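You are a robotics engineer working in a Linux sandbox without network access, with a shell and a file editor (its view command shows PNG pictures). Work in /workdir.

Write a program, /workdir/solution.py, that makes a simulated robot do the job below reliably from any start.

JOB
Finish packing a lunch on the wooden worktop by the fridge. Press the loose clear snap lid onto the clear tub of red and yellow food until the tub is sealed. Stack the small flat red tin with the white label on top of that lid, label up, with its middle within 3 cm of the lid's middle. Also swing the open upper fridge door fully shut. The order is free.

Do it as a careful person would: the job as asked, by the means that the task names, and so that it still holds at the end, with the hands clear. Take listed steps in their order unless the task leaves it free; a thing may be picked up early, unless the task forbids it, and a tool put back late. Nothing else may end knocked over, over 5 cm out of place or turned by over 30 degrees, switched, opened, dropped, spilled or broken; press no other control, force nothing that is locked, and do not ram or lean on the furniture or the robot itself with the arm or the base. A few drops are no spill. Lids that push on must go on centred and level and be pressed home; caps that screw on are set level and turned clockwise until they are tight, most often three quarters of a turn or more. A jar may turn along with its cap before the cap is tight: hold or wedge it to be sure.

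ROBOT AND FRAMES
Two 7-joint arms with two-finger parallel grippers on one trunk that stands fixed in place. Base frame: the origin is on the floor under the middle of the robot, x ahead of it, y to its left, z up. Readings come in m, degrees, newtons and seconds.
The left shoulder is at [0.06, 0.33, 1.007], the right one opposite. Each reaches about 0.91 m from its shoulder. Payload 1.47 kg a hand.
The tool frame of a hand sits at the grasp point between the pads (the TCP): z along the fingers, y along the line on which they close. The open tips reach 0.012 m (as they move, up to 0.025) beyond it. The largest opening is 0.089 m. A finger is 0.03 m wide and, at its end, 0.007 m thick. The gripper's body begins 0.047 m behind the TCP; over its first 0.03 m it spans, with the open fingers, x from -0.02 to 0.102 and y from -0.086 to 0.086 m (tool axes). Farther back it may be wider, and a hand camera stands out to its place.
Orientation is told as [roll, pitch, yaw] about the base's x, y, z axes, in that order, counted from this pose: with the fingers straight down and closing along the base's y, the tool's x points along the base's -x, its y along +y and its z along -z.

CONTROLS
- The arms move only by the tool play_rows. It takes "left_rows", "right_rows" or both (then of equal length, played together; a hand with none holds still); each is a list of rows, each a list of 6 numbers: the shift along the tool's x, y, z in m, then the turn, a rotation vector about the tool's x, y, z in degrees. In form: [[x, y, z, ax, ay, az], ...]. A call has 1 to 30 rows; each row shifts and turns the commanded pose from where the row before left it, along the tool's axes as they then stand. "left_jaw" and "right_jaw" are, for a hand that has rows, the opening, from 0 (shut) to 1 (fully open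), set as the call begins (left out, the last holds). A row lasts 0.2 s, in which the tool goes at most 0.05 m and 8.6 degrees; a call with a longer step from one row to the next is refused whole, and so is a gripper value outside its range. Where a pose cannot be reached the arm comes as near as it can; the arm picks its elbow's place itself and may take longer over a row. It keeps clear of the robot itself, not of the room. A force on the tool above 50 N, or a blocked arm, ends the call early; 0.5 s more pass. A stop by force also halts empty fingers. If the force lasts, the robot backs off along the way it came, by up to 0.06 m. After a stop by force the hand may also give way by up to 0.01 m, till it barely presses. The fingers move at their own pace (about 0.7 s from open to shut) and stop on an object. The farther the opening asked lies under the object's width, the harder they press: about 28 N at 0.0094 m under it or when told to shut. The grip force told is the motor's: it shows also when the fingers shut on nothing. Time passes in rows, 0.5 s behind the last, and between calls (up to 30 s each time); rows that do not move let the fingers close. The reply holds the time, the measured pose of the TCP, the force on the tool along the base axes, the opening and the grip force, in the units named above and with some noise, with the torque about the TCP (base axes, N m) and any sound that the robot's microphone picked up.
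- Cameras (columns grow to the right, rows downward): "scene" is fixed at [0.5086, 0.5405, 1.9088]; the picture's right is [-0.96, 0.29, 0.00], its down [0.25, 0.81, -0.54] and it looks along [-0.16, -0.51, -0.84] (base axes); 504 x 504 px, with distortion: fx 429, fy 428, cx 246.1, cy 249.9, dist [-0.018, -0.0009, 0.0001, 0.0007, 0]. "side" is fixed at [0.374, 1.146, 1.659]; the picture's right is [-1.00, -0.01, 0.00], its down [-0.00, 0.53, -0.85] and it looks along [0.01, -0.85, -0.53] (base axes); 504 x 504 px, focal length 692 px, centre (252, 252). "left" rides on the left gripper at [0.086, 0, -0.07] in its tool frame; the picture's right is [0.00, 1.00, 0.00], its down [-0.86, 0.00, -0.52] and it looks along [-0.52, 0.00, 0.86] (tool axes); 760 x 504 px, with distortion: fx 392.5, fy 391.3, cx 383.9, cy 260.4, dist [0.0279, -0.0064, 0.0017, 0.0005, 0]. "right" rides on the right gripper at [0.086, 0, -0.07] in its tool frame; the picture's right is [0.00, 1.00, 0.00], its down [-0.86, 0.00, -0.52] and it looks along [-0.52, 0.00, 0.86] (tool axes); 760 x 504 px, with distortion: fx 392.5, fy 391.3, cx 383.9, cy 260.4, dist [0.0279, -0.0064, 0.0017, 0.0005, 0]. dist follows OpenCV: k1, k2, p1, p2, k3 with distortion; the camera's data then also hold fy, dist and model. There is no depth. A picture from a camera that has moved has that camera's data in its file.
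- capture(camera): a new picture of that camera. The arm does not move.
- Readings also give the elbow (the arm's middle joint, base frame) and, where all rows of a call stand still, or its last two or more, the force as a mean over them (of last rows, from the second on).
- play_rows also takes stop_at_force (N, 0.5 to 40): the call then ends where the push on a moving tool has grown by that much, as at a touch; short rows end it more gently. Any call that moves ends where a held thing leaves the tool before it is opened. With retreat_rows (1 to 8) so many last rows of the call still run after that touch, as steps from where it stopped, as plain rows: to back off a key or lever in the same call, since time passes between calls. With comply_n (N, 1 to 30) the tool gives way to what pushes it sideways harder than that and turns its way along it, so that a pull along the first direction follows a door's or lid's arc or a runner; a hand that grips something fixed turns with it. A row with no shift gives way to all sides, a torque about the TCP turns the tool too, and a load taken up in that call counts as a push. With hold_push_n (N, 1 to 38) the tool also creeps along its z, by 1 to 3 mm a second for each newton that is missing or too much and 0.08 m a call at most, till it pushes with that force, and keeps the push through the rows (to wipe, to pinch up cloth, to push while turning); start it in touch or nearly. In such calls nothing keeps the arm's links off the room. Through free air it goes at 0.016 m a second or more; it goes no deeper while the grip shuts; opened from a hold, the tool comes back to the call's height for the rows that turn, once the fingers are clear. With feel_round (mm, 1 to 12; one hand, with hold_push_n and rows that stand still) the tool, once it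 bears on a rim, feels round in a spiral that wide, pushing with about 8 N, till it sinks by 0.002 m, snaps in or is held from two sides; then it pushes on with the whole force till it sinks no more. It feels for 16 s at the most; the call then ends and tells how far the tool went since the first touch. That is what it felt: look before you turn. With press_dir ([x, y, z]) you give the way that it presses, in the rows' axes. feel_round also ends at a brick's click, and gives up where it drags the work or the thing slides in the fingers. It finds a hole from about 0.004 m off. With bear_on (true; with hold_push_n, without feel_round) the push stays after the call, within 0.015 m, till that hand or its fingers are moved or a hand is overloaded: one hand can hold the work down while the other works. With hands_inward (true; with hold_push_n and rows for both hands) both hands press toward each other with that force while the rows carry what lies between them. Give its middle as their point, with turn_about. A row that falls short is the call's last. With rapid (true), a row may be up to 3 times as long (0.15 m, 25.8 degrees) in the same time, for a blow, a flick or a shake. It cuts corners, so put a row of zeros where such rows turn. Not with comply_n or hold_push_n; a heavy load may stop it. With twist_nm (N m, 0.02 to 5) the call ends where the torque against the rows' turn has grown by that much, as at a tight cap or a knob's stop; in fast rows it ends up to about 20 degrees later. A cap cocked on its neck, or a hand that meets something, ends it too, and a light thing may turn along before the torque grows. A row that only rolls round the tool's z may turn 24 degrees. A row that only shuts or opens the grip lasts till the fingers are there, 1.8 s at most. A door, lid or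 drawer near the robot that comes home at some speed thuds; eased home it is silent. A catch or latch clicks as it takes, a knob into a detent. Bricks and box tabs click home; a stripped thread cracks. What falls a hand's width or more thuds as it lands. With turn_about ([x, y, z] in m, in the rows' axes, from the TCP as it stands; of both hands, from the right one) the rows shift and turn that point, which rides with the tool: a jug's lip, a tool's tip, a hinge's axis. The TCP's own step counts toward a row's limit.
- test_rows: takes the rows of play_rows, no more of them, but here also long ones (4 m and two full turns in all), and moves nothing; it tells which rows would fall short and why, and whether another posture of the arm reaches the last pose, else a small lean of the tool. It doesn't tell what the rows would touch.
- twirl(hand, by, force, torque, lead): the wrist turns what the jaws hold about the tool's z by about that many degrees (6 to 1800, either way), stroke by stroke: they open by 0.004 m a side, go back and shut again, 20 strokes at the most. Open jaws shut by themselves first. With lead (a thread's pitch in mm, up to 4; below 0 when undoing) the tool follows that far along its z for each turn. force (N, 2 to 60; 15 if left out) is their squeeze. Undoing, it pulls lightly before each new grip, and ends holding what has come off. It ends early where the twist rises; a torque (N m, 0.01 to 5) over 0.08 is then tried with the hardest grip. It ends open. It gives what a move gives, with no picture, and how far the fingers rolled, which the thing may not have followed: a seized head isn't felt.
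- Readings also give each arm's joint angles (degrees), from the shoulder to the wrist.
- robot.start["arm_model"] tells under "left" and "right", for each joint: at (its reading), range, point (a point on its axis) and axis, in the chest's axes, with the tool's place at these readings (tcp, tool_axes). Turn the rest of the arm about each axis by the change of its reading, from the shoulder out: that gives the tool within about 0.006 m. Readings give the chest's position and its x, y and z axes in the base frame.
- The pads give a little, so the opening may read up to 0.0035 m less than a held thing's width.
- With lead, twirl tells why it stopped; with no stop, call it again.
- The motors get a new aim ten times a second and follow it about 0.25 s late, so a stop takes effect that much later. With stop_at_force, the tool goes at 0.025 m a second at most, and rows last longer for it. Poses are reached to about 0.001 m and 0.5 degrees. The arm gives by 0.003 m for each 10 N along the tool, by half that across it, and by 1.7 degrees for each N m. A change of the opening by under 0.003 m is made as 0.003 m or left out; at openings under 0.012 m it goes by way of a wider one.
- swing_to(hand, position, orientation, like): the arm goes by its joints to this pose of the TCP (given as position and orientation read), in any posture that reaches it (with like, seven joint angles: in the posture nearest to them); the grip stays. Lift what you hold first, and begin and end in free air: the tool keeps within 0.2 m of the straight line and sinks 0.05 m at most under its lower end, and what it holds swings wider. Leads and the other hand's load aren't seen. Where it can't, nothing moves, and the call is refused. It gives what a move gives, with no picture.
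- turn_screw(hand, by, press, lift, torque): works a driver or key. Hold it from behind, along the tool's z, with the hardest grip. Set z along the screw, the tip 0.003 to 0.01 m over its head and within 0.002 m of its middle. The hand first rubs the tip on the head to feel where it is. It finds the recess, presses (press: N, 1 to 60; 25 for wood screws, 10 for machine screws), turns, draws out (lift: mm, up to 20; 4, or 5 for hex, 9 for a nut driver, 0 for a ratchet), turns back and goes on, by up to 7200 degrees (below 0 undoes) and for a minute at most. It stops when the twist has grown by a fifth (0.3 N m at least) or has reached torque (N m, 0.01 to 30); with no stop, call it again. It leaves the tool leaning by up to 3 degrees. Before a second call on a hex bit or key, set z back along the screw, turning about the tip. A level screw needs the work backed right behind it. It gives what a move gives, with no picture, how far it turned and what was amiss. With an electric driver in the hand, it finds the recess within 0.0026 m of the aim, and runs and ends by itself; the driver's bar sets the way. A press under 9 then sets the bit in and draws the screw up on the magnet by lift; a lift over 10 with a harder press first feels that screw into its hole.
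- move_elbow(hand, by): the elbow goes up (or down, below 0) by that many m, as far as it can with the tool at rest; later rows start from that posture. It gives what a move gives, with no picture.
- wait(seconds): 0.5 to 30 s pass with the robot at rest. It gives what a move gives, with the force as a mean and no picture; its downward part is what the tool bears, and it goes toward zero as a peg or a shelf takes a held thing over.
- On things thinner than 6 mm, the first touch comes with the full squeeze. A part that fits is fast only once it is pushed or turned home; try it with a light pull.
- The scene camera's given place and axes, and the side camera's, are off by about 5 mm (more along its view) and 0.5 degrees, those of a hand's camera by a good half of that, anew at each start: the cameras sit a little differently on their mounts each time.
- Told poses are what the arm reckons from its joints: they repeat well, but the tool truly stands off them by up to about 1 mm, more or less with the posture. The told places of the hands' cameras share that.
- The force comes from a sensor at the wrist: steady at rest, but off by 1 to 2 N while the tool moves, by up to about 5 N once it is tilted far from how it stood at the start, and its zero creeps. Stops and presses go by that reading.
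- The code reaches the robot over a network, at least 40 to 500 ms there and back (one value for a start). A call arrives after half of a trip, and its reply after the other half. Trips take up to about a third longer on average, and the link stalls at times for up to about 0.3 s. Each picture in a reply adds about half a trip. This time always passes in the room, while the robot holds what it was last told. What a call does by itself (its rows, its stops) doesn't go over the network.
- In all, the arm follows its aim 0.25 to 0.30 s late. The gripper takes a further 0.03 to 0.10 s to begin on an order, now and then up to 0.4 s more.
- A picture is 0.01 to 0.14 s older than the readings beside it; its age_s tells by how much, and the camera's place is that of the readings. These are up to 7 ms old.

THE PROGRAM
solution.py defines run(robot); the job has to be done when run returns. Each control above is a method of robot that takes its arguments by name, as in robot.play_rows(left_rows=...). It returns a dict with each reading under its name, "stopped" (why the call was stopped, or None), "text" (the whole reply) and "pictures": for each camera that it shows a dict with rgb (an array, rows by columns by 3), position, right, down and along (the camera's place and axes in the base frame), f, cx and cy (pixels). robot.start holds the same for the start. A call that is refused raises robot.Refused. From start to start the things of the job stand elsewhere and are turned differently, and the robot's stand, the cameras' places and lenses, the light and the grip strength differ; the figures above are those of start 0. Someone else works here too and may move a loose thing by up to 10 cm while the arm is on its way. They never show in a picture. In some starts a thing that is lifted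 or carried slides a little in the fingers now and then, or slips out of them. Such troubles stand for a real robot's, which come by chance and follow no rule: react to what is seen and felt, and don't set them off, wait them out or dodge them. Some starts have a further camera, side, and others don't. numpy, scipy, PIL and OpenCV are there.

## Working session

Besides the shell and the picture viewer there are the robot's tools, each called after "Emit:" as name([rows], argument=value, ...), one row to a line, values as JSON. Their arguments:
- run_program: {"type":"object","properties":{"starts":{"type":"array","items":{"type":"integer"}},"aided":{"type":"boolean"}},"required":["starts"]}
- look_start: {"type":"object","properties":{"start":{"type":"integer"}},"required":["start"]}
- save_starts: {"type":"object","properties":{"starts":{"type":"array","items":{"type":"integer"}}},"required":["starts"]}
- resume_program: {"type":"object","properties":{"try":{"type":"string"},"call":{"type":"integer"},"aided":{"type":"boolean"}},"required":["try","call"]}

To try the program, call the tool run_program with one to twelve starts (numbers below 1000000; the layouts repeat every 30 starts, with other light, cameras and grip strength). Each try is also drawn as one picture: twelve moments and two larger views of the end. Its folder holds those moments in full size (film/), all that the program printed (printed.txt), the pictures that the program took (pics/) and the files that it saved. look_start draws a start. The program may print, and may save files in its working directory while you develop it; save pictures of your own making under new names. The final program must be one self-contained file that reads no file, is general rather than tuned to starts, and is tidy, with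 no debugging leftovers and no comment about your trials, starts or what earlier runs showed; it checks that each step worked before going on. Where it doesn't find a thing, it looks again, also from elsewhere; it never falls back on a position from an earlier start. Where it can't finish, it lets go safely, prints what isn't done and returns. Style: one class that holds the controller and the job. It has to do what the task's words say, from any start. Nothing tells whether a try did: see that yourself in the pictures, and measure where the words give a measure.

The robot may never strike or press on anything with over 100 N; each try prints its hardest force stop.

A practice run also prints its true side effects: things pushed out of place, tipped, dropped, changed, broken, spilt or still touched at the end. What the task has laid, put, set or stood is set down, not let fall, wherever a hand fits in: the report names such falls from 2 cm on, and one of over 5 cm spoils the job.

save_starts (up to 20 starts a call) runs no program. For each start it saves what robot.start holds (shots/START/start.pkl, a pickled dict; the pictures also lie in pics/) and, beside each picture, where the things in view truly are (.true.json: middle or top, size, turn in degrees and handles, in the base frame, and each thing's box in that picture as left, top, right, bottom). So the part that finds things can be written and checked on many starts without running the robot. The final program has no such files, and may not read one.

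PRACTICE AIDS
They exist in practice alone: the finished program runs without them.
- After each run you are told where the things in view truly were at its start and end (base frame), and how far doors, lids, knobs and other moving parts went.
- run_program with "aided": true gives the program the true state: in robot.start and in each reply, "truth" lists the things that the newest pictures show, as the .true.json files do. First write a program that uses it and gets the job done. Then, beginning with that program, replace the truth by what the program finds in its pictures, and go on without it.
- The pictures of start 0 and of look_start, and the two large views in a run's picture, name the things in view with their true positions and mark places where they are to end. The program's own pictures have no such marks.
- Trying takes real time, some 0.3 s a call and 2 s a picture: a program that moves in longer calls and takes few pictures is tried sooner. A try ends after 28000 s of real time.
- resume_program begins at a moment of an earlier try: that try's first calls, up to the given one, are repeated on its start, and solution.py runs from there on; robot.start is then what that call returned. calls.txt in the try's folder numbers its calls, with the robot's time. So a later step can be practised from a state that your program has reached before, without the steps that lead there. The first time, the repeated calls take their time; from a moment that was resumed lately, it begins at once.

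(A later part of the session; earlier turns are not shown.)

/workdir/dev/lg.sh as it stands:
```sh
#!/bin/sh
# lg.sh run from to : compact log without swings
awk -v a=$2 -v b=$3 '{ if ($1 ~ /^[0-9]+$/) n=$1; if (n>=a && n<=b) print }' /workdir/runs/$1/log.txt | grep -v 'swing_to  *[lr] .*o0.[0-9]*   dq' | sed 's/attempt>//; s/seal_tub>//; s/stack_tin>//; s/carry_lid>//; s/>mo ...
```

```bash
cd /workdir && dev/lg.sh 057_start282 20 40 190; dev/lg.sh 057_start276 158 172 190
```

```text
20 t42 bring_lid_over>move_lid  l [0.5175,0.3518,1.0122] F[5.2,9.2,0.6] o0.0456 r [0.4284,0.1665,1.0135] F[-5.9,-8.5,0.0] o0.0000   
21 t44 bring_lid_over>move_lid  l [0.5417,0.3417,1.0122] F[2.6,9.4,0.2] o0.0456 r [0.4726,0.1482,1.0132] F[-3.2,-8.9,-0.1] o0.0000   
22 t46 bring_lid_over>move_lid  l [0.5648,0.332,1.0125] F[2.3,9.4,0.5] o0.0456 r [0.5167,0.132,1.0129] F[-2.5,-8.9,-0.2] o0.0000   
23 t47 bring_lid_over>move_lid  l [0.5655,0.3312,0.9982] F[1.1,8.8,0.5] o0.0456 r [0.5162,0.1317,0.9986] F[-1.2,-8.2,0.0] o0.0000   
24 t49 bring_lid_over>move_lid  l [0.5659,0.3314,0.9854] F[0.8,6.9,0.6] o0.0456 r [0.5152,0.1325,0.9859] F[-0.9,-6.8,-0.3] o0.0000   
25 t50 move_lid  l [0.5662,0.3311,0.9811] F[0.6,6.6,0.5] o0.0456 r [0.5148,0.1323,0.9804] F[-0.9,-6.0,0.1] o0.0000   
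26 t52 release_lid  l [0.5672,0.3349,0.9799] F[-0.3,0.0,0.7] o0.0452 r [0.5112,0.1279,0.981] F[0.0,0.0,-0.3] o0.0000   
27 t53 release_lid  l [0.5676,0.336,1.0307] F[-0.1,0.5,0.5] o0.0452 r [0.5114,0.1279,1.0306] F[-0.1,0.0,-0.3] o0.0000   
28 true left tub [0.541,0.23,0.927] 75.0 t0 tin [0.689,0.046,0.913] 99.0 t0 lid [0.539,0.228,0.956] 75.0 t3 [0.947,0.966]
29 t55 take_lid  l [0.5678,0.3355,0.9936] F[-0.4,0.4,0.5] o0.0452 r [0.5115,0.1259,0.9964] F[0.0,-0.1,-0.1] o0.0000   
30 t57 take_lid {'stop_at_force': 5} l [0.568,0.3362,0.9738] F[-0.4,0.4,0.7] o0.0452 r [0.5116,0.1269,0.9747] F[0.3,0.1,0.0] o0.0000   
31 t58 take_lid  l [0.5665,0.3314,0.9739] F[0.1,0.5,0.7] o0.0452 r [0.513,0.1313,0.9765] F[0.0,0.1,0.0] o0.0000   
32 t61 take_lid play_rows {'hold_push_n': 11.0} l [0.5662,0.3324,0.9754] F[3.2,10.6,1.0] o0.0452 r [0.5163,0.1328,0.9761] F[-3.3,-10.5,1.7] o0.0000   
33 t62 take_lid wait  l [0.5662,0.3324,0.9753] F[3.2,10.8,1.0] o0.0452 r [0.5163,0.1329,0.9761] F[-3.3,-10.4,1.6] o0.0000   
34 t64 move_lid  l [0.5682,0.331,0.9853] F[1.6,7.3,0.5] o0.0452 r [0.5163,0.1322,0.9857] F[-2.1,-6.9,-0.5] o0.0000   
35 t66 move_lid  l [0.5676,0.3316,0.9752] F[1.8,6.6,0.4] o0.0456 r [0.5163,0.1323,0.9764] F[-2.1,-6.3,-0.2] o0.0000   
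36 t68 release_lid  l [0.5692,0.3359,0.9744] F[0.0,0.2,0.5] o0.0452 r [0.5135,0.1266,0.9764] F[-0.1,0.2,-0.3] o0.0000   
37 t69 release_lid  l [0.5692,0.3357,1.0247] F[0.1,0.3,0.6] o0.0452 r [0.5139,0.1271,1.0272] F[0.2,0.0,-0.2] o0.0000   
38 true left tub [0.541,0.231,0.927] 75.0 t0 tin [0.689,0.046,0.913] 99.0 t0 lid [0.557,0.161,0.954] 51.0 t6 [0.94,0.967]
158 t261 release_lid  l [0.5694,0.3141,0.9759] F[0.1,0.2,0.1] o0.0448 r [0.3937,0.1879,0.9762] F[-0.2,-0.1,0.7] o0.0000   
159 t263 release_lid  l [0.5694,0.3141,1.0261] F[0.1,0.2,-0.1] o0.0448 r [0.3927,0.189,1.0262] F[-0.4,-0.1,0.2] o0.0000   
160 true left tub [0.478,0.25,0.927] -144.0 t0 tin [0.588,-0.014,0.913] 121.0 t0 lid [0.478,0.249,0.953] 36.0 t0 [0.949,0.958]
161 t265 take_lid  l [0.5693,0.315,0.9937] F[0.0,0.1,-0.2] o0.0448 r [0.3933,0.1868,0.996] F[0.0,-0.4,0.5] o0.0000   
162 t267 take_lid {'stop_at_force': 5} l [0.5683,0.3151,0.9744] F[0.0,0.2,0.0] o0.0448 r [0.3936,0.1865,0.9755] F[-0.5,0.0,0.5] o0.0000   
163 t268 take_lid  l [0.5648,0.3121,0.9738] F[0.2,0.2,0.0] o0.0448 r [0.397,0.1907,0.9756] F[-0.3,-0.2,0.4] o0.0000   
164 t271 take_lid play_rows {'hold_push_n': 11.0} l [0.5632,0.3135,0.9759] F[8.9,6.6,0.3] o0.0452 r [0.3973,0.1923,0.9755] F[-8.0,-7.2,2.6] o0.0000   
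165 t272 take_lid wait  l [0.5632,0.3135,0.9759] F[8.7,6.5,0.0] o0.0452 r [0.3973,0.1923,0.9755] F[-7.7,-7.5,2.3] o0.0000   
166 t274 move_lid  l [0.5622,0.3119,0.9846] F[5.5,4.4,-0.3] o0.0452 r [0.3945,0.1929,0.9842] F[-5.3,-4.5,0.0] o0.0000   
167 t275 move_lid  l [0.5623,0.3123,0.9799] F[4.8,3.0,0.1] o0.0452 r [0.3954,0.1926,0.98] F[-4.5,-3.0,-0.1] o0.0000   
168 t277 release_lid  l [0.567,0.3145,0.9788] F[0.0,0.4,-0.3] o0.0448 r [0.3915,0.1877,0.981] F[0.1,-0.3,0.5] o0.0000   
169 t279 release_lid  l [0.567,0.3148,1.0295] F[0.1,0.3,-0.2] o0.0448 r [0.3909,0.188,1.0307] F[0.0,0.3,0.2] o0.0000   
170 true left tub [0.477,0.25,0.927] -143.0 t0 tin [0.588,-0.014,0.913] 121.0 t0 lid [0.452,0.246,0.956] 50.0 t4 [0.945,0.968]
```

```bash
cd /workdir; ls; wc -l src/*; cat build.sh; ls runs 2>/dev/null | tail -5
```

```text
__pycache__
build.sh
dev
pics
runs
shots
solution.py
src
src_ctx3
src_ctx6
src_ctx7
start0
v
  212 src/a_head.py
  290 src/b_arm.py
   70 src/c_cam.py
  193 src/d_see.py
  199 src/e_look.py
  320 src/f_lid.py
  136 src/g_tin.py
 1420 total
#!/bin/sh
cd /workdir; (cat src/*.py | sed '/^def run(robot):/,$d'; cat dev/spy.py dev/${1:-w5}.py) > solution.py; python -m py_compile solution.py
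057_start278
057_start279
057_start281
057_start282
057_start287
```

```bash
cd /workdir; cat src/a_head.py src/b_arm.py
```

```text
"""Seal the food tub, stack the tin on it and shut the upper fridge door.

The lid is wider than the jaws, so both hands squeeze it between their
fingertips and lay it on the tub; one fingertip then rubs it into its seat
and presses it home.
Lengths are in metres and angles in degrees; poses are 4 x 4 matrices.
"""
import itertools

import cv2
import numpy as np
from scipy.ndimage import map_coordinates
from scipy.optimize import least_squares
from scipy.spatial.transform import Rotation

HANDS = ("left", "right")
SIDE = {"left": 1, "right": -1}
UP = np.array([0.0, 0.0, 1.0])
DOWN = np.diag([1.0, -1.0, -1.0])
CAMERA_MOUNT = np.array([0.086, 0.0, -0.07])
OPENING = 0.089
COLUMN_SPHERES, FINGER_SPHERES = 6, 14    # the first and the last of those that cover an arm
ELBOW_UP = np.array([0.0, 10.0, 0.0, 90.0, 0.0, 80.0, 0.0])
TUCKED = (-33, 0, 95, 0, 118)             # the five middle joints, with the hand close to the shoulder
# The joint angles at which a route may turn a corner; beyond them, the robot may choose another posture.
CORNER_RANGE = (-150, -42, -45, 25, -70, 20, -160), (150, 80, 45, 150, 70, 140, 160)

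# Length, width and height of the things.
SIZE = {
    "lid": (0.180, 0.124, 0.0094),
    "tub": (0.171, 0.118, 0.053),
    "tin": (0.066, 0.046, 0.026),
    "roll": (0.160, 0.050, 0.045),
    "caddy": (0.128, 0.128, 0.074),
}

# What the cameras look for: half length and half width of an outline, its
# corner radius, its level above the thing's foot, and the mix of log red,
# green and blue that is greater inside it than around it.
WARM, PALE, GREEN, BLUE, WOOD = (1, 0, -1), (-1, 0, 1), (-1, 1, 0), (0, 0, 1), (1.5, 0, -1)
OUTLINE = {
    "worktop": (0.2063, 0.3232, 0.03, -0.0007, WOOD),
    "lid": (0.0899, 0.0620, 0.03, 0.008, PALE),
    "tub": (0.0807, 0.0554, 0.025, 0.030, WARM),      # the food's surface
    "tin": (0.0293, 0.0206, 0.005, 0.025, BLUE),      # the label
    "roll": (0.080, 0.026, 0.008, 0.024, GREEN),
    "caddy": (0.064, 0.064, 0.025, 0.072, WARM),      # its lid
}
# Seeking an outline: the grid's cell, the mix of colours and the least score that counts.
SEARCH = {
    "worktop": (0.006, WOOD, 0.15),
    "lid": (0.003, (-0.8, 0, 1), 0.25),
    "tub": (0.003, WARM, 0.3),
    "tin": (0.001, BLUE, 0.2),
    "roll": (0.003, GREEN, 0.5),
    "caddy": (0.003, WARM, 0.25),
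}
LEAST_SCORE = {name: score for name, (_, _, score) in SEARCH.items()}
# Sets of views over the worktop: the spot looked at, the camera's side and its slant.
SURVEY_VIEWS = [
    [(-0.035, -0.01, 180, 22), (-0.035, -0.01, 270, 16), (-0.035, -0.01, 0, 4)],
    [(-0.05, 0.15, 180, 12), (-0.05, 0.12, 0, 0), (-0.05, -0.15, 150, 20), (-0.05, -0.12, 60, 10)],
]

# The furniture's spans in the worktop's frame: origin in the middle of its
# top, x from the front edge toward the hob, y away from the fridge.
WORKTOP_HEIGHT = 0.9
WORKTOP = ((-0.207, 0.207), (-0.324, 0.324), (-0.9, 0.0))
FURNITURE = [
    ((-0.41, 0.4), (-1.07, -0.394), (-0.9, 1.0)),      # fridge
    ((0.20, 0.7), (-0.4, 0.6), (-0.9, 0.14)),          # hob and grill
    ((-1.7, -0.955), (-0.59, 1.2), (-0.9, 0.02)),      # counter behind the robot
    ((-1.7, -1.055), (-0.59, 1.2), (0.0, 1.3)),        # what stands on it and hangs over it
]
HINGE = (-0.387, -1.0025)
AJAR = 16                 # up to this angle, the door is not told from a shut one by sight
DOOR_VIEWS = [(55, 0.75, 55), (62, 0.85, 42)]     # the camera's side, distance and slant
# The door in its own frame: x from the hinge to the free edge, y outward.
DOOR_WIDTH, DOOR_FACE, DOOR_BOTTOM = 0.582, 0.02, -0.212
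DOOR = [
    ((0.0, DOOR_WIDTH), (-0.05, DOOR_FACE), (DOOR_BOTTOM, 0.95)),
    ((0.03, 0.55), (-0.16, -0.05), (DOOR_BOTTOM, 0.95)),     # shelves
    ((0.528, 0.558), (DOOR_FACE, 0.088), (-0.15, 0.2)),      # handle
]

# Holding the lid: the left hand is a fork with two contacts, the right one is shut.
LID_JAWS = {"left": 0.045, "right": 0.0}
LID_WAYS = {  # the wrist's lean along and across the squeeze, and the camera's side
    "left": list(itertools.product(((0, 0), (6, 0)), (0, 180))),
    "right": list(itertools.product(itertools.product((-3, -11, -19), (-35, -22, -10, 0, 10, 22, 35)), (90, 270))),
}
SEAT_HEIGHT = 0.0488      # of the lid's lower edge, lying loose on the tub
CARRY_HEIGHT = 0.085
SQUEEZE, PRESS = 11.0, 47.0
GIVE = 0.0004             # of an arm, per newton
TWIST_GIVE = 2.0          # of a wrist, per newton metre
NEARBY = sorted(itertools.product(np.arange(-0.16, 0.17, 0.02), repeat=2), key=np.linalg.norm)
TIN_PLAY = 0.012          # how much wider than the tin the jaws open


def shift(x=0.0, y=0.0, z=0.0):
    pose = np.eye(4)
    pose[:3, 3] = x, y, z
    return pose


def turn(axis, degrees):
    pose = np.eye(4)
    pose[:3, :3] = Rotation.from_euler(axis, degrees, degrees=True).as_matrix()
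    return pose


def flat(x, y, z, yaw):
    return shift(x, y, z) @ turn("z", yaw)


def yaw_of(pose):
    return np.degrees(np.arctan2(pose[..., 1, 0], pose[..., 0, 0]))


def heading(degrees):
    return np.array([np.cos(np.radians(degrees)), np.sin(np.radians(degrees))])


def wrap(degrees, period=360.0):
    return (degrees + period / 2) % period - period / 2


def apply(pose, points):
    return np.asarray(points) @ pose[:3, :3].T + pose[:3, 3]


def tool_pose(numbers):
    """Poses from (x, y, z, the wrist's lean toward x and y, the camera's side)."""
    numbers = np.asarray(numbers, float)
    rows = numbers.reshape(-1, 6)
    lean = Rotation.from_rotvec(np.c_[-rows[:, 4], rows[:, 3], 0 * rows[:, 3]], degrees=True)
    roll = Rotation.from_rotvec(np.outer(rows[:, 5], UP), degrees=True)
    poses = np.tile(np.eye(4), (len(rows), 1, 1))
    poses[:, :3, :3] = (lean * roll).as_matrix() @ DOWN
    poses[:, :3, 3] = rows[:, :3]
    return poses.reshape(numbers.shape[:-1] + (4, 4))


def tool_numbers(pose):
    """The inverse of tool_pose, for one pose."""
    wrist = -pose[:3, 2]
    side = np.hypot(*wrist[:2])
    lean = wrist[:2] / max(side, 1e-9) * np.degrees(np.arctan2(side, wrist[2]))
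    upright = np.linalg.inv(tool_pose([0, 0, 0, *lean, 0]) @ turn("x", 180)) @ pose
    return np.r_[pose[:3, 3], lean, yaw_of(upright)]


def step_between(a, b):
    """The row (shift and rotation vector in a's axes) that leads from a to b."""
    change = np.linalg.inv(a) @ b
    return np.r_[change[:3, 3], Rotation.from_matrix(change[:3, :3]).as_rotvec(degrees=True)]


def stepped(pose, row):
    change = shift(*row[:3])
    change[:3, :3] = Rotation.from_rotvec(row[3:], degrees=True).as_matrix()
    return pose @ change


def block(frame, spans):
    """A box as (pose of its middle, half sizes) from its spans in a frame."""
    spans = np.array(spans, float)
    return frame @ shift(*spans.mean(1)), np.ptp(spans, axis=1) / 2


def tip_reach(opening):
    """How far the fingertips stand beyond the TCP."""
    return float(np.interp(opening, [0, 0.03, 0.0535, 0.07, 0.08, 0.089],
                           [0.0246, 0.0246, 0.0225, 0.0192, 0.016, 0.012]))


def fingertips(opening):
    """Points that fill the fingers' ends, in the tool's frame."""
    tip, half = tip_reach(opening), opening / 2 + 0.007
    return np.mgrid[-0.015:0.015:21j, -half:half:5j, tip - 0.012:tip:9j].reshape(3, -1).T


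def raised(pose):
    """A thing's pose when it is lifted straight up for carrying."""
    return shift(z=WORKTOP_HEIGHT + CARRY_HEIGHT - pose[2, 3]) @ pose


def is_level(pose):
    return pose[2, 2] > 0.99


def is_high(lid):
    """Whether a pose of the lid is on or over the tub rather than on the worktop."""
    return lid[2, 3] > WORKTOP_HEIGHT + SEAT_HEIGHT / 2


def best_of(pairs):
    """Of pairs of something and its score, the one that scores highest."""
    return max(pairs, key=lambda pair: pair[1])


def between(a, b, count):
    """Level poses from a (left out) to b, turning the shorter way."""
    return [flat(*(a[:3, 3] + share * (b[:3, 3] - a[:3, 3])), yaw_of(a) + share * wrap(yaw_of(b) - yaw_of(a)))
            for share in np.arange(1, count + 1) / count]


class Setback(Exception):
    """A step went wrong; it can be tried again after a fresh look."""


class LunchPacker:
    def __init__(self, robot):
        self.robot = robot
        self.state = dict(robot.start)
        self.heard = ""
        self.random = np.random.default_rng(0)
        self.arms = {hand: self.arm_model(hand) for hand in HANDS}
        self.mount = {camera: np.zeros(6) for camera in HANDS + ("scene",)}
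        self.worktop = None
        self.door_angle = None
        self.things = {}
        self.doubted = {}
        self.surveyed = False
        self.lid_handled = False

    # ------------------------------------------------------------ the arms

    def arm_model(self, hand):
        """Joint axes at the start, and spheres that cover each link."""
        told = self.state["arm_model"][hand]
        chest = shift(*self.state["chest position"])
        chest[:3, :3] = np.array(self.state["chest axes"]).T
        point = apply(chest, told["point"])
        axis = np.array(told["axis"]) @ chest[:3, :3].T
        axis /= np.linalg.norm(axis, axis=1, keepdims=True)
        tool = shift(*told["tcp"])
        tool[:3, :3] = np.array(told["tool_axes"]).T
        tool = chest @ tool
        fore = axis[4] * np.sign(axis[4] @ (point[4] - point[3]))
        upper = point[2] - point[1]
        out = SIDE[hand] * axis     # the arms are mirror images
        capsules = [  # link, both ends, radius, number of spheres
            (0, point[0] - 0.25 * UP, point[0], 0.068, 4),
            (1, point[1] + 0.04 * out[1], point[1] - 0.07 * out[1], 0.075, 2),
            (2, point[1] + 0.25 * upper - 0.04 * out[1], point[1] + 0.5 * upper, 0.062, 2),
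            (3, point[1] + 0.7 * upper, (point[2] + point[3]) / 2 - 0.01 * out[3], 0.064, 2),
            (4, point[3] + 0.07 * out[3], point[4] - 0.25 * fore + 0.06 * out[3], 0.052, 3),
            (5, point[4] - 0.25 * fore, point[4] - 0.16 * fore, 0.052, 2),
            (5, point[4] - 0.1 * fore + 0.03 * out[5], point[4] + 0.065 * out[5], 0.048, 3),
            (6, point[4], apply(tool, [0, 0, -0.247]), 0.052, 2),
            (7, apply(tool, [0, 0, -0.2]), apply(tool, [0, 0, -0.12]), 0.044, 3),
        ]
        spheres = [(link, *centre, radius + 0.012) for link, a, b, radius, count in capsules
                   for centre in np.linspace(a, b, count)]
        for *centre, radius in [(0, 0.025, -0.085, 0.033), (0, -0.025, -0.085, 0.033),
                                (0.086, 0, -0.078, 0.025), (0.055, 0, -0.11, 0.018),
                                (-0.05, 0.022, -0.115, 0.027), (-0.05, -0.022, -0.115, 0.027)]:
            spheres.append((7, *apply(tool, centre), radius + 0.005))
        spheres = np.array(spheres)
        return dict(at=np.array(told["at"], float), limits=np.array(told["range"], float),
                    point=point, axis=axis, tool=tool, link=spheres[:, 0].astype(int),
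                    centre=spheres[:, 1:4], radius=spheres[:, 4])

    def links(self, hand, joints):
        """How each link has moved since the start: N x 8 poses for N postures."""
        arm = self.arms[hand]
        angles = np.radians(joints - arm["at"])
        own = np.tile(np.eye(4), angles.shape + (1, 1))
        spin = Rotation.from_rotvec((angles[..., None] * arm["axis"]).reshape(-1, 3))
        own[..., :3, :3] = spin.as_matrix().reshape(angles.shape + (3, 3))
        own[..., :3, 3] = arm["point"] - np.einsum("njab,jb->nja", own[..., :3, :3], arm["point"])
        moved = [np.broadcast_to(np.eye(4), (len(joints), 4, 4))]
        for joint in range(7):
            moved.append(moved[-1] @ own[:, joint])
        return np.stack(moved, 1)

    def follow(self, hand, joints, paths):
        """Postures along N x K poses, and which of the N paths the arm can follow."""
        arm = self.arms[hand]
        joints = np.broadcast_to(joints, (len(paths), 7))
        low, high = arm["limits"].T
        postures, able = [], np.ones(len(paths), bool)
        for goal in paths.transpose(1, 0, 2, 3):
            for _ in range(4):
                moved = self.links(hand, joints)
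                tool = moved[:, 7] @ arm["tool"]
                spin = Rotation.from_matrix(goal[:, :3, :3] @ tool[:, :3, :3].transpose(0, 2, 1))
                error = np.c_[goal[:, :3, 3] - tool[:, :3, 3], 0.3 * spin.as_rotvec()]
                axis = np.einsum("njab,jb->nja", moved[:, :7, :3, :3], arm["axis"])
                point = np.einsum("njab,jb->nja", moved[:, :7, :3, :3], arm["point"]) + moved[:, :7, :3, 3]
                lever = np.concatenate([np.cross(axis, tool[:, None, :3, 3] - point), 0.3 * axis], 2)
                change = np.degrees(lever @ np.linalg.solve(
                    lever.transpose(0, 2, 1) @ lever + 1e-4 * np.eye(6), error[..., None]))[..., 0]
                change /= np.maximum(1, np.abs(change).max(1, keepdims=True) / 20)
                joints = np.clip(joints + change, low, high)
            able &= np.linalg.norm(error, axis=1) < 0.002
            able &= np.minimum(joints - low, high - joints).min(1) > 3
            able &= np.linalg.norm(point[:, 4] - point[:, 1], axis=1) < 0.632
            postures.append(joints)
        return np.stack(postures, 1), able

    def postures(self, hand, paths):
        """As follow, but beginning in the elbow-up posture at each path's first pose."""
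        arm = self.arms[hand]
        first = paths[:, 0]
        joints = np.tile(ELBOW_UP, (len(paths), 1))
        start = (self.links(hand, joints)[:, 7] @ arm["tool"])[:, :2, 3] - arm["point"][0, :2]
        end = (first @ shift(z=-0.3))[:, :2, 3] - arm["point"][0, :2]
        swing = np.degrees(np.arctan2(end[:, 1], end[:, 0]) - np.arctan2(start[:, 1], start[:, 0]))
        joints[:, 0] += wrap(swing) * np.sign(arm["axis"][0, 2])
        tool = self.links(hand, joints)[:, 7] @ arm["tool"]
        lead = np.array([tool_pose(np.r_[tool_numbers(goal)[:5], tool_numbers(now)[5]]) for goal, now in zip(first, tool)])
        joints = self.follow(hand, joints, np.repeat(lead[:, None], 3, 1))[0][:, -1]
        roll = yaw_of(np.linalg.inv(lead) @ first) * np.sign(arm["axis"][6] @ arm["tool"][:3, 2])
        joints[:, 6] = wrap(joints[:, 6] + roll)
        return self.follow(hand, joints, paths)

    def body(self, hand, postures, opening):
        """Spheres (x, y, z, radius) that cover the arm, its fingers last."""
        arm = self.arms[hand]
        moved = self.links(hand, postures.reshape(-1, 7))
        half, tip = opening / 2, tip_reach(opening)
        fingers = np.array([(x, side * (half + out), z, radius) for side in (-1, 1) for x, out, z, radius in [
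            (0, 0.014, tip - 0.072, 0.026), (0, 0.008, tip - 0.043, 0.019),
            (-0.008, 0.004, tip - 0.022, 0.01), (0.008, 0.004, tip - 0.022, 0.01),
            (-0.01, 0.003, tip - 0.005, 0.007), (0, 0.003, tip - 0.005, 0.007),
            (0.01, 0.003, tip - 0.005, 0.007)]])
        link = np.r_[arm["link"], [7] * len(fingers)]
        centre = np.r_[arm["centre"], apply(arm["tool"], fingers[:, :3])]
        moved = moved[:, link]
        centre = np.einsum("nsab,sb->nsa", moved[..., :3, :3], centre) + moved[..., :3, 3]
        radius = np.broadcast_to(np.r_[arm["radius"], fingers[:, 3]], centre.shape[:2])
        return np.dstack([centre, radius]).reshape(postures.shape[:-1] + (-1, 4))

    def body_now(self, hand):
        return self.body(hand, self.joints(hand), self.state[hand + "_opening"])

    def door_frame(self, angle):
        """The door's frame; its y axis points out of the outer face."""
        return self.worktop @ flat(*HINGE, 0, 90 + angle)

    def obstacles(self, without=(), only=None):
        boxes = [("furniture", block(self.worktop, spans)) for spans in FURNITURE]
        boxes.append(("worktop", block(self.worktop, WORKTOP)))
        if self.door_angle is not None:
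            boxes += [("door", block(self.door_frame(self.door_angle), spans)) for spans in DOOR]
        boxes += [(name, (pose @ shift(z=SIZE[name][2] / 2), np.array(SIZE[name]) / 2))
                  for name, pose in self.things.items()]
        return [box for name, box in boxes if name not in without and only in (None, name)]

    @staticmethod
    def room_gap(body, boxes, first=COLUMN_SPHERES):
        """The least distance between the boxes and a body's spheres, by default from its upper arm on."""
        body = body[..., first:, :]
        gap = np.full(body.shape[:-1], np.inf)
        for pose, half in boxes:
            out = np.abs((body[..., :3] - pose[:3, 3]) @ pose[:3, :3]) - half
            gap = np.minimum(gap, np.linalg.norm(np.maximum(out, 0), axis=-1) + np.minimum(out.max(-1), 0))
        return (gap - body[..., 3]).min(-1)

    @staticmethod
    def body_gap(a, b):
        """The least distance between two bodies."""
        square = ((a[..., :, None, :3] ** 2).sum(-1) + (b[..., None, :, :3] ** 2).sum(-1)
                  - 2 * a[..., :3] @ np.swapaxes(b[..., :3], -1, -2))
        return (np.sqrt(np.maximum(square, 0)) - a[..., :, None, 3] - b[..., None, :, 3]).min((-1, -2))

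    def own_gap(self, hand, body):
        """The least distance from a hand to its own arm's column and upper arm."""
        link = self.arms[hand]["link"]
        return self.body_gap(body[..., :np.sum(link <= 2), :], body[..., np.sum(link <= 5):, :])

    # -------------------------------------------------------------- moving

    def pose(self, hand):
        pose = shift(*self.state[hand + "_position"])
        spin = Rotation.from_euler("xyz", self.state[hand + "_orientation"], degrees=True)
        pose[:3, :3] = spin.as_matrix() @ np.diag([-1.0, 1.0, -1.0])
        return pose

    def joints(self, hand):
        return np.array(self.state[hand + "_joint angles"], float)

    def force(self, hand):
        return np.array(self.state[hand + "_contact_force"], float)

    def call(self, control, **arguments):
        """Runs a control, keeps its readings and tells why it stopped, if it did."""
        reply = getattr(self.robot, control)(**arguments)
        self.state.update(reply)
        self.heard += str(reply.get("heard") or "")
        return reply["stopped"]

    def move(self, paths, stride=0.04, jaws=None, rest=1, **options):
        """Takes each hand through its list of poses, the hands keeping step."""
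        last = {hand: self.pose(hand) for hand in paths}
        rows = {hand: [] for hand in paths}
        for goals in zip(*paths.values()):
            steps = [step_between(last[hand], goal) for hand, goal in zip(paths, goals)]
            count = max(max(np.linalg.norm(step[:3]) / stride, np.linalg.norm(step[3:]) / 8) for step in steps)
            count = max(1, int(np.ceil(count)))
            for hand, step in zip(paths, steps):
                way = [stepped(last[hand], step * k / count) for k in range(count + 1)]
                rows[hand] += [step_between(a, b).tolist() for a, b in zip(way, way[1:])]
                last[hand] = way[-1]
        for hand in paths:
            rows[hand] += [[0.0] * 6] * rest
        options.update({hand + "_jaw": float(opening / OPENING) for hand, opening in (jaws or {}).items()})
        for first in range(0, len(rows[hand]), 30):
            stopped = self.call("play_rows", **options,
                                **{hand + "_rows": rows[hand][first:first + 30] for hand in paths})
            if stopped:
                return stopped
        return None

    def set_jaw(self, hand, opening):
        if abs(self.state[hand + "_opening"] - opening) > 0.002:
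            self.move({hand: [self.pose(hand)]}, jaws={hand: opening}, rest=4)

    def lower(self, hand, free, further):
        """Lowers a hand through free air and then on until it touches; tells whether it did."""
        if free:
            self.move({hand: [shift(z=-free) @ self.pose(hand)]}, stride=0.015)
        return bool(self.move({hand: [shift(z=-further) @ self.pose(hand)]}, stride=0.004, stop_at_force=3))

    def find_route(self, hand, goal):
        """Postures that lead to the posture `goal`, clear of the room and the other arm; or None.

        Two corners are varied at random, about the best so far and about the tucked-in arm.
        What the arm is close to at either end of the way, it may pass closely near that end alone.
        """
        other, boxes = self.body_now(HANDS[hand == "left"]), self.obstacles()
        opening = self.state[hand + "_opening"]

        def gaps(body):
            return np.stack([self.room_gap(body, [box]) for box in boxes]
                            + [self.body_gap(body, other) + 0.015, self.own_gap(hand, body) + 0.02], -1)

        best, best_merit, clear = np.linspace(self.joints(hand), goal, 4), -np.inf, False
        ends = self.body(hand, best[[0, -1]], opening)
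        tucked = np.c_[best[[0, -1], 0] + best[[0, -1], 2], [TUCKED] * 2, best[1:3, 6]]
        for spread in (0, 10, 25, 25, 10, 40, 25, 10, 5):
            corners = np.repeat(best[None], 100 if spread else 1, 0)
            if spread:
                corners[70:, 1:3] = tucked
                noise = self.random.normal(0, spread, (100, 2, 7)) * [1, 1, 0.3, 1, 0.5, 1, 1]
                corners[:, 1:3] = np.clip(corners[:, 1:3] + noise, *CORNER_RANGE)
            ways = np.linspace(corners[:, :-1], corners[:, 1:], 14, axis=2).reshape(len(corners), -1, 7)
            body = self.body(hand, ways, opening)
            away = np.linalg.norm(body[:, :, None, :, :3] - ends[..., :3], axis=-1).max(-1, keepdims=True)
            gap, wanted = gaps(body), np.minimum((gaps(ends) - 0.002 + 0.08 * away).min(2), 0.03)
            lack = np.maximum(wanted - gap, 0).max((1, 2))
            length = np.linalg.norm(np.diff(corners, axis=1), axis=2).sum(1)
            merit = np.minimum(gap.min(2), 0.03).mean(1) - lack - 3e-5 * length
            k = merit.argmax()
            if merit[k] > best_merit:
                best, best_merit, clear = corners[k], merit[k], np.all(gap[k] >= np.minimum(wanted[k], 0.003))
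                if lack[k] == 0:
                    break
        return None if not clear else best[1:] if spread else [goal]

    def swing(self, hand, joints):
        """Goes to a posture nearby; tells why the arm stopped, if it did."""
        pose = self.links(hand, joints[None])[0, 7] @ self.arms[hand]["tool"]
        spin = Rotation.from_matrix(pose[:3, :3] @ np.diag([-1.0, 1.0, -1.0]))
        return self.call("swing_to", hand=hand, position=pose[:3, 3].tolist(), like=joints.tolist(),
                         orientation=spin.as_euler("xyz", degrees=True).tolist())

    def take_route(self, hand, route):
        """Goes along straight lines in joint space, in moderate pieces; tells whether the arm kept to them."""
        way = [self.joints(hand)]
        for corner in route:
            pieces = int(np.abs((corner - way[-1]) * [1, 1, 1, 1, 1, 1, 0.5]).max() // 50) + 1
            way.extend(np.linspace(way[-1], corner, pieces + 1)[1:])
        for before, joints in zip(way, way[1:]):
            if np.abs(self.body(hand, before, 0) - self.body(hand, self.joints(hand), 0)).max() > 0.025:
                return False
            try:
                stopped = self.swing(hand, joints)
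            except self.robot.Refused:
                return False
            if stopped:
                self.swing(hand, before)
                raise Setback(f"the {hand} arm met something on its way")
        return True

    def travel(self, hand, *goals):
        """Goes through free air to the first of the poses that can be reached; tells whether it did."""
        postures, able = self.postures(hand, np.array(goals)[:, None])
        for goal in postures[able, 0]:
            body = self.body(hand, goal, self.state[hand + "_opening"])
            if self.room_gap(body, self.obstacles()) < 0 or self.own_gap(hand, body) < -0.015:
                continue
            for _ in range(3):
                route = self.find_route(hand, goal)
                if route is None:
                    break
                if self.take_route(hand, route):
                    return True
        return False
```

```bash
cd /workdir; cat src/c_cam.py src/d_see.py
```

```text
    # ------------------------------------------------------------- cameras

    def camera_pose(self, picture, mount=None):
        """Where a picture was taken from, with the camera's mount corrected."""
        pose = shift(*picture["position"])
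        pose[:3, :3] = np.array([picture["right"], picture["down"], picture["along"]]).T
        return stepped(pose, self.mount[picture["camera"]] if mount is None else mount)

    @staticmethod
    def lens(picture):
        matrix = np.array([[picture["f"], 0, picture["cx"]],
                           [0, picture.get("fy", picture["f"]), picture["cy"]], [0, 0, 1.0]])
        return matrix, np.array(picture.get("dist", [0] * 5), float)

    def project(self, picture, points):
        """The pixels (column, row) of points; far outside for those out of view."""
        local = apply(np.linalg.inv(self.camera_pose(picture)), points)
        x, y = np.moveaxis(local[..., :2] / np.maximum(local[..., 2:], 1e-3), -1, 0)
        matrix, (k1, k2, p1, p2, k3) = self.lens(picture)
        square = np.minimum(x * x + y * y, 3.0)
        radial = 1 + square * (k1 + square * (k2 + square * k3))
        bent = np.stack([x * radial + 2 * p1 * x * y + p2 * (square + 2 * x * x),
                         y * radial + 2 * p2 * x * y + p1 * (square + 2 * y * y)], -1)
        pixels = bent * np.diag(matrix)[:2] + matrix[:2, 2]
        pixels[local[..., 2] < 0.01] = -1e4
        return np.clip(pixels, -1e4, 1e4)

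    def sample(self, picture, layer, points):
        """A layer's values where points appear; NaN where they are hidden."""
        where = np.moveaxis(self.project(picture, points), -1, 0)[::-1]
        values = map_coordinates(layer, where, order=1)
        return np.where(map_coordinates(picture["clear"], where, order=0) > 0, values, np.nan)

    def prepare(self, camera, picture):
        """Adds to a picture where the robot hides the view, and its log colours."""
        picture = dict(picture, camera=camera)
        clear = np.zeros(picture["rgb"].shape[:2], np.uint8)
        clear[3:-3, 3:-3] = 1
        inverse = np.linalg.inv(self.camera_pose(picture))
        for hand in HANDS:
            body = self.body_now(hand)
            if hand == camera:
                body = np.r_[body[:np.sum(self.arms[hand]["link"] <= 4)], body[-FINGER_SPHERES:]]
            if self.state[hand + "_grasp_force"] > 10 and self.state[hand + "_opening"] > 0.02:
                body = np.r_[body, [[*apply(self.pose(hand), [0, 0, 0.006]), 0.04]]]     # what it holds
            for (column, row), depth, radius in zip(self.project(picture, body[:, :3]),
                                                    apply(inverse, body[:, :3])[:, 2], body[:, 3]):
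                if depth > 0.03:
                    cv2.circle(clear, (int(column), int(row)), int(picture["f"] * radius / depth) + 3, 0, -1)
        picture["clear"] = clear
        picture["log"] = np.log(cv2.GaussianBlur(picture["rgb"].astype(np.float32), (0, 0), 0.7) + 10)
        return picture

    def capture(self, camera):
        return self.prepare(camera, self.robot.capture(camera=camera)["pictures"][camera])

    def glance(self, *hands):
        """Pictures from the scene camera and from these hands, as they stand."""
        return [self.capture(camera) for camera in ("scene", *hands)]

    def viewpoint(self, spot, side, distance, slant):
        """The tool pose whose camera stands on one side of a spot and looks at it.

        `slant` is the angle of the line of sight from the vertical; the spot
        appears above the picture's middle, clear of the fingers.
        """
        pose = tool_pose([0, 0, 0, *((slant - 24) * heading(side)), side])
        sight = np.r_[np.sin(np.radians(slant)) * heading(side), np.cos(np.radians(slant))]
        return shift(*(spot + distance * sight - pose[:3, :3] @ CAMERA_MOUNT)) @ pose

    # -------------------------------------------------------------- seeing

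    @staticmethod
    def layer(picture, mix):
        if mix not in picture:
            picture[mix] = picture["log"] @ np.array(mix, np.float32)
        return picture[mix]

    def over_worktop(self, points):
        return (np.abs(apply(np.linalg.inv(self.worktop), points)[..., :2]) < OUTLINE["worktop"][:2]).all(-1)

    def sight_lines(self, picture, points, radius):
        """Spheres along the line of sight to each point, from the worktop up to the tallest thing's top."""
        eye = self.camera_pose(picture)[:3, 3]
        rays, levels = points - eye, WORKTOP_HEIGHT + np.linspace(0, SIZE["caddy"][2], 16)
        return np.insert(eye + rays[:, None] * ((levels - eye[2]) / rays[:, 2:])[..., None], 3, radius, axis=2)

    def beside_wood(self, picture):
        """A picture's log colours, counted from those of the bare worktop."""
        if "wood" not in picture:
            spots = apply(self.worktop, np.mgrid[-0.19:0.19:39j, -0.3:0.3:61j, 0:0:1j].reshape(3, -1).T)
            spots = spots[self.room_gap(self.sight_lines(picture, spots, 0.015), self.obstacles(without=("worktop",)), 0) > 0]
            colours = np.stack([self.sample(picture, picture["log"][..., k], spots) for k in range(3)], 1)
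            colours = colours[np.nan_to_num(colours[:, 0], nan=np.inf) < np.log(255)]
            picture["wood"] = np.median(colours if len(colours) > 20 else picture["log"].reshape(-1, 3), axis=0)
        return picture["log"] - picture["wood"]

    def marker(self, name, picture):
        """The pixels whose colour tells a thing from the others, and the share it has of them."""
        if name == "worktop":
            colour = picture["log"] - np.median(picture["log"], axis=(0, 1))
            return (colour @ WARM > -0.2) & (colour[..., 0] > -0.3), 0.5
        colour = self.beside_wood(picture)
        light, warm, red = colour.mean(2), colour @ WARM, -(colour @ GREEN)
        if name == "tin":
            paper = cv2.morphologyEx(light, cv2.MORPH_CLOSE, np.ones((9, 9), np.uint8))
            return (paper - light > 0.3) & (paper > -0.6) & (warm < -0.15) & (np.abs(red) < 0.3), 0.06
        return {"lid": ((warm < -0.08) & (light > -0.8) & (red > -0.4), 0.7),
                "tub": ((red > 0.45) & (colour[..., 0] > -0.8), 0.15),
                "roll": (red < -0.5, 0.7),
                "caddy": ((warm > 0.25) & (red < 0.3), 0.7)}[name]

    @staticmethod
    def grid(name, reach, cell):
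        """Points at an outline's level that hold it wherever it is within reach."""
        count = int((np.hypot(*OUTLINE[name][:2]) + reach) / cell) + 6
        span = np.arange(-count, count + 1) * cell
        return np.stack(np.meshgrid(span, span, [OUTLINE[name][3]]), -1)[:, :, 0]

    def top_view(self, pictures, layers, grid):
        """The mean of the pictures' layers on a grid; zero where none of them shows it."""
        values = np.array([self.sample(picture, layer.astype(np.float32), grid)
                           for picture, layer in zip(pictures, layers)])
        return np.nansum(values, 0) / np.maximum(np.isfinite(values).sum(0), 1)

    def slopes(self, pictures, mix, grid):
        """Which way a mix of colours rises on a grid (faint slopes count little), and what is in view."""
        total = np.zeros(grid.shape, np.float32)
        for picture in pictures:
            values = self.sample(picture, self.layer(picture, mix), grid)
            slope = np.stack(np.gradient(cv2.GaussianBlur(values, (3, 3), 0)), -1)
            seen = np.isfinite(slope).all(-1, keepdims=True)
            slope = np.where(seen, slope, 0)
            size = np.linalg.norm(slope, axis=-1, keepdims=True)
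            total += np.dstack([slope * size / (size ** 2 + 0.02 ** 2), seen])
        return total / np.maximum(total[..., 2:], 1)

    def food_shift(self, pictures):
        """The least shift of the tub that accounts for the bright food that pictures show beside the lid."""
        cell, tub = 0.005, self.things["tub"]
        grid = self.grid("tub", 0.1, cell).reshape(-1, 3) + tub[:3, 3]
        sights = []
        for picture in pictures:
            colour = self.beside_wood(picture)
            red, yellow = colour @ (1, -1, 0), colour @ (0, 1, -1)
            food = ((red - 0.3 * yellow > 0.32) | (yellow - np.abs(red) > 0.23)) & (colour[..., 0] > -0.8)
            spots = grid[map_coordinates(food, self.project(picture, grid).T[::-1], order=0)]
            sights.append(self.sight_lines(picture, spots, 0.006))
        sights = np.concatenate(sights)
        sights = sights[(self.room_gap(sights, self.obstacles(only="worktop"), 0) < 0)
                        & (self.room_gap(sights, self.obstacles(without=("worktop", "lid", "tub")), 0) > 0.005)]
        length, width, _, level, _ = OUTLINE["tub"]
        spans = (-length, length), (-width, width), (0, level)
        shifts = np.mgrid[-0.1:0.1:21j, -0.1:0.1:21j].reshape(2, -1).T
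        stray = [np.sum(self.room_gap(sights, [block(shift(*offset) @ tub, spans)], 0) > 0) for offset in shifts]
        return shifts[np.argmin(np.multiply(stray, cell ** 2) + 0.0075 * np.linalg.norm(shifts, axis=1))]

    @staticmethod
    def best_match(name, slopes, plane, grid, weight):
        """Slides an outline over a map of colour slopes in a plane: its best pose and score.

        The map's third layer tells what was in view; a missing edge counts against it there.
        """
        length, width, corner, level, _ = OUTLINE[name]
        cell = grid[0, 1, 0] - grid[0, 0, 0]
        inset = 0.0012 * (name == "tin")    # its rim may show as a mere line, whose outer side must not count
        rim = int(np.hypot(length, width) / cell) + 5
        near = np.stack(np.meshgrid(*[np.arange(-rim, rim + 1) * cell] * 2), -1)
        weight, places = weight[rim:-rim, rim:-rim], grid[rim:-rim, rim:-rim] - level * UP
        bearings = np.angle(apply(plane, places) @ [1, 1j, 0], deg=True)
        best = (None, -1.0)
        for yaw in np.arange(0, 180, np.degrees(1.5 / rim)):
            out = np.abs(near @ turn("z", yaw)[:2, :2]) - [length - corner, width - corner] + inset
            distance = np.linalg.norm(np.maximum(out, 0), axis=-1) + np.minimum(out.max(-1), 0) - corner
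            template = np.stack(np.gradient(np.tanh(-distance / cell)), -1)
            size = np.linalg.norm(template, axis=-1)
            template = np.dstack([template, -0.25 * size]) / (0.75 * size.sum())
            scores = cv2.matchTemplate(slopes, template.astype(np.float32), cv2.TM_CCORR)
            if name == "worktop":           # the robot stands at one of its long sides
                scores *= np.abs(wrap(bearings - yaw, 180)) < 45
            _, score, _, (column, row) = cv2.minMaxLoc(scores * weight)
            if score > best[1]:
                best = (plane @ flat(*places[row, column], yaw), score)
        return best

    def search(self, name, pictures, middle, reach, trust=0.0, tilt=np.eye(4)):
        """The pose near `middle` at which a thing fits best, and how well (up to 1).

        `trust` is how much an outline counts where the thing's own colours are not seen in it.
        """
        cell, mix, _ = SEARCH[name]
        plane, grid = shift(*middle) @ tilt, self.grid(name, reach, cell)
        points = apply(plane, grid)
        marks, shares = zip(*[self.marker(name, picture) for picture in pictures])
        across = int(OUTLINE[name][1] / cell) * 2 - 1
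        weight = np.clip(cv2.blur(self.top_view(pictures, marks, points), (across, across)) / shares[0], trust, 1)
        if name != "worktop":
            weight *= self.over_worktop(points)
        return self.best_match(name, self.slopes(pictures, mix, points), plane, grid, weight)

    def edges(self, name, pose, picture, reach):
        """Rays to where an outline's straight sides appear, with their normals and places on it."""
        length, width, corner, level, mix = OUTLINE[name]
        along = np.linspace(-1, 1, 25)
        points = np.concatenate([np.c_[0 * along + side * length, along * (width - corner)] for side in (-1, 1)]
                                + [np.c_[along * (length - corner), 0 * along + side * width] for side in (-1, 1)])
        normals = np.repeat([[-1.0, 0, 0], [1, 0, 0], [0, -1, 0], [0, 1, 0]], len(along), 0)
        points = np.c_[points, np.full(len(points), level)]
        eye = apply(np.linalg.inv(pose), self.camera_pose(picture)[:3, 3]) - points
        offsets = np.arange(-reach, reach, 0.0004)
        lines = apply(pose, points[:, None] + offsets[:, None] * normals[:, None])
        fall = -np.gradient(self.sample(picture, self.layer(picture, mix), lines), axis=1)
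        usable = np.isfinite(fall).all(1) & (eye[:, 2] > 0.03)
        if name in ("tub", "worktop"):  # not where the wall or the side is seen, too
            usable &= (eye * normals).sum(1) < 0.05 * eye[:, 2]
        fall = np.nan_to_num(fall)
        peak = fall.argmax(1)
        weight = np.maximum(fall - 0.5 * fall.max(1, keepdims=True), 0)
        weight *= np.abs(np.arange(len(offsets)) - peak[:, None]) <= 5
        usable &= (fall.max(1) > 0.008) & (peak > 1) & (peak < len(offsets) - 2)
        found = points + (weight @ offsets / np.maximum(weight.sum(1), 1e-9))[:, None] * normals
        rays = apply(np.linalg.inv(self.camera_pose(picture)) @ pose, found[usable])
        return rays, normals[usable], points[usable]

    def refine(self, poses, pictures, calibrate=None):
        """Fits the outlines of several things to the pictures, and one camera's mount with them.

        Returns their poses and, for each, the share of its outline that was confirmed.
        """
        names, poses = list(poses), dict(poses)
        for reach in (0.012, 0.006, 0.0035):
            found = [(k, picture, *self.edges(name, poses[name], picture, reach))
                     for k, name in enumerate(names) for picture in pictures]

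            def misfits(values):
                moves = values[6:].reshape(-1, 4)
                inverse = [np.linalg.inv(poses[name] @ flat(x, y, 0, yaw)) for name, (x, y, yaw, _) in zip(names, moves)]
                eyes = {id(picture): self.camera_pose(picture, values[:6] if picture["camera"] == calibrate else None)
                        for picture in pictures}
                gaps = []
                for k, picture, rays, normals, points in found:
                    eye = inverse[k] @ eyes[id(picture)]
                    sight = rays @ eye[:3, :3].T
                    hits = eye[:3, 3] + sight * ((points[:, 2] - eye[2, 3]) / sight[:, 2])[:, None]
                    gaps.append(((hits - points) * normals).sum(1) - moves[k, 3])
                return gaps

            def residuals(values):
                gaps = np.concatenate(misfits(values)) / (reach / 7)
                prior = np.r_[[0.003] * 3, [0.35] * 3, [0.02, 0.02, 10, 0.0003] * len(names)]
                return np.r_[0.4 * np.sign(gaps) * np.sqrt(np.log1p(gaps ** 2)), values / prior]

            first = np.r_[self.mount.get(calibrate, np.zeros(6)), np.zeros(4 * len(names))]
            values = least_squares(residuals, first, x_scale="jac", max_nfev=15).x
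            gaps = misfits(values)
            for name, (x, y, yaw, _) in zip(names, values[6:].reshape(-1, 4)):
                poses[name] = poses[name] @ flat(x, y, 0, yaw)
            if calibrate:
                self.mount[calibrate] = values[:6]
        confirmed = {name: set() for name in names}
        for (k, _, _, _, points), gap in zip(found, gaps):
            confirmed[names[k]] |= {tuple(point[:2]) for point in points[np.abs(gap) < 0.0012]}
        return poses, {name: len(points) / 100 for name, points in confirmed.items()}
```

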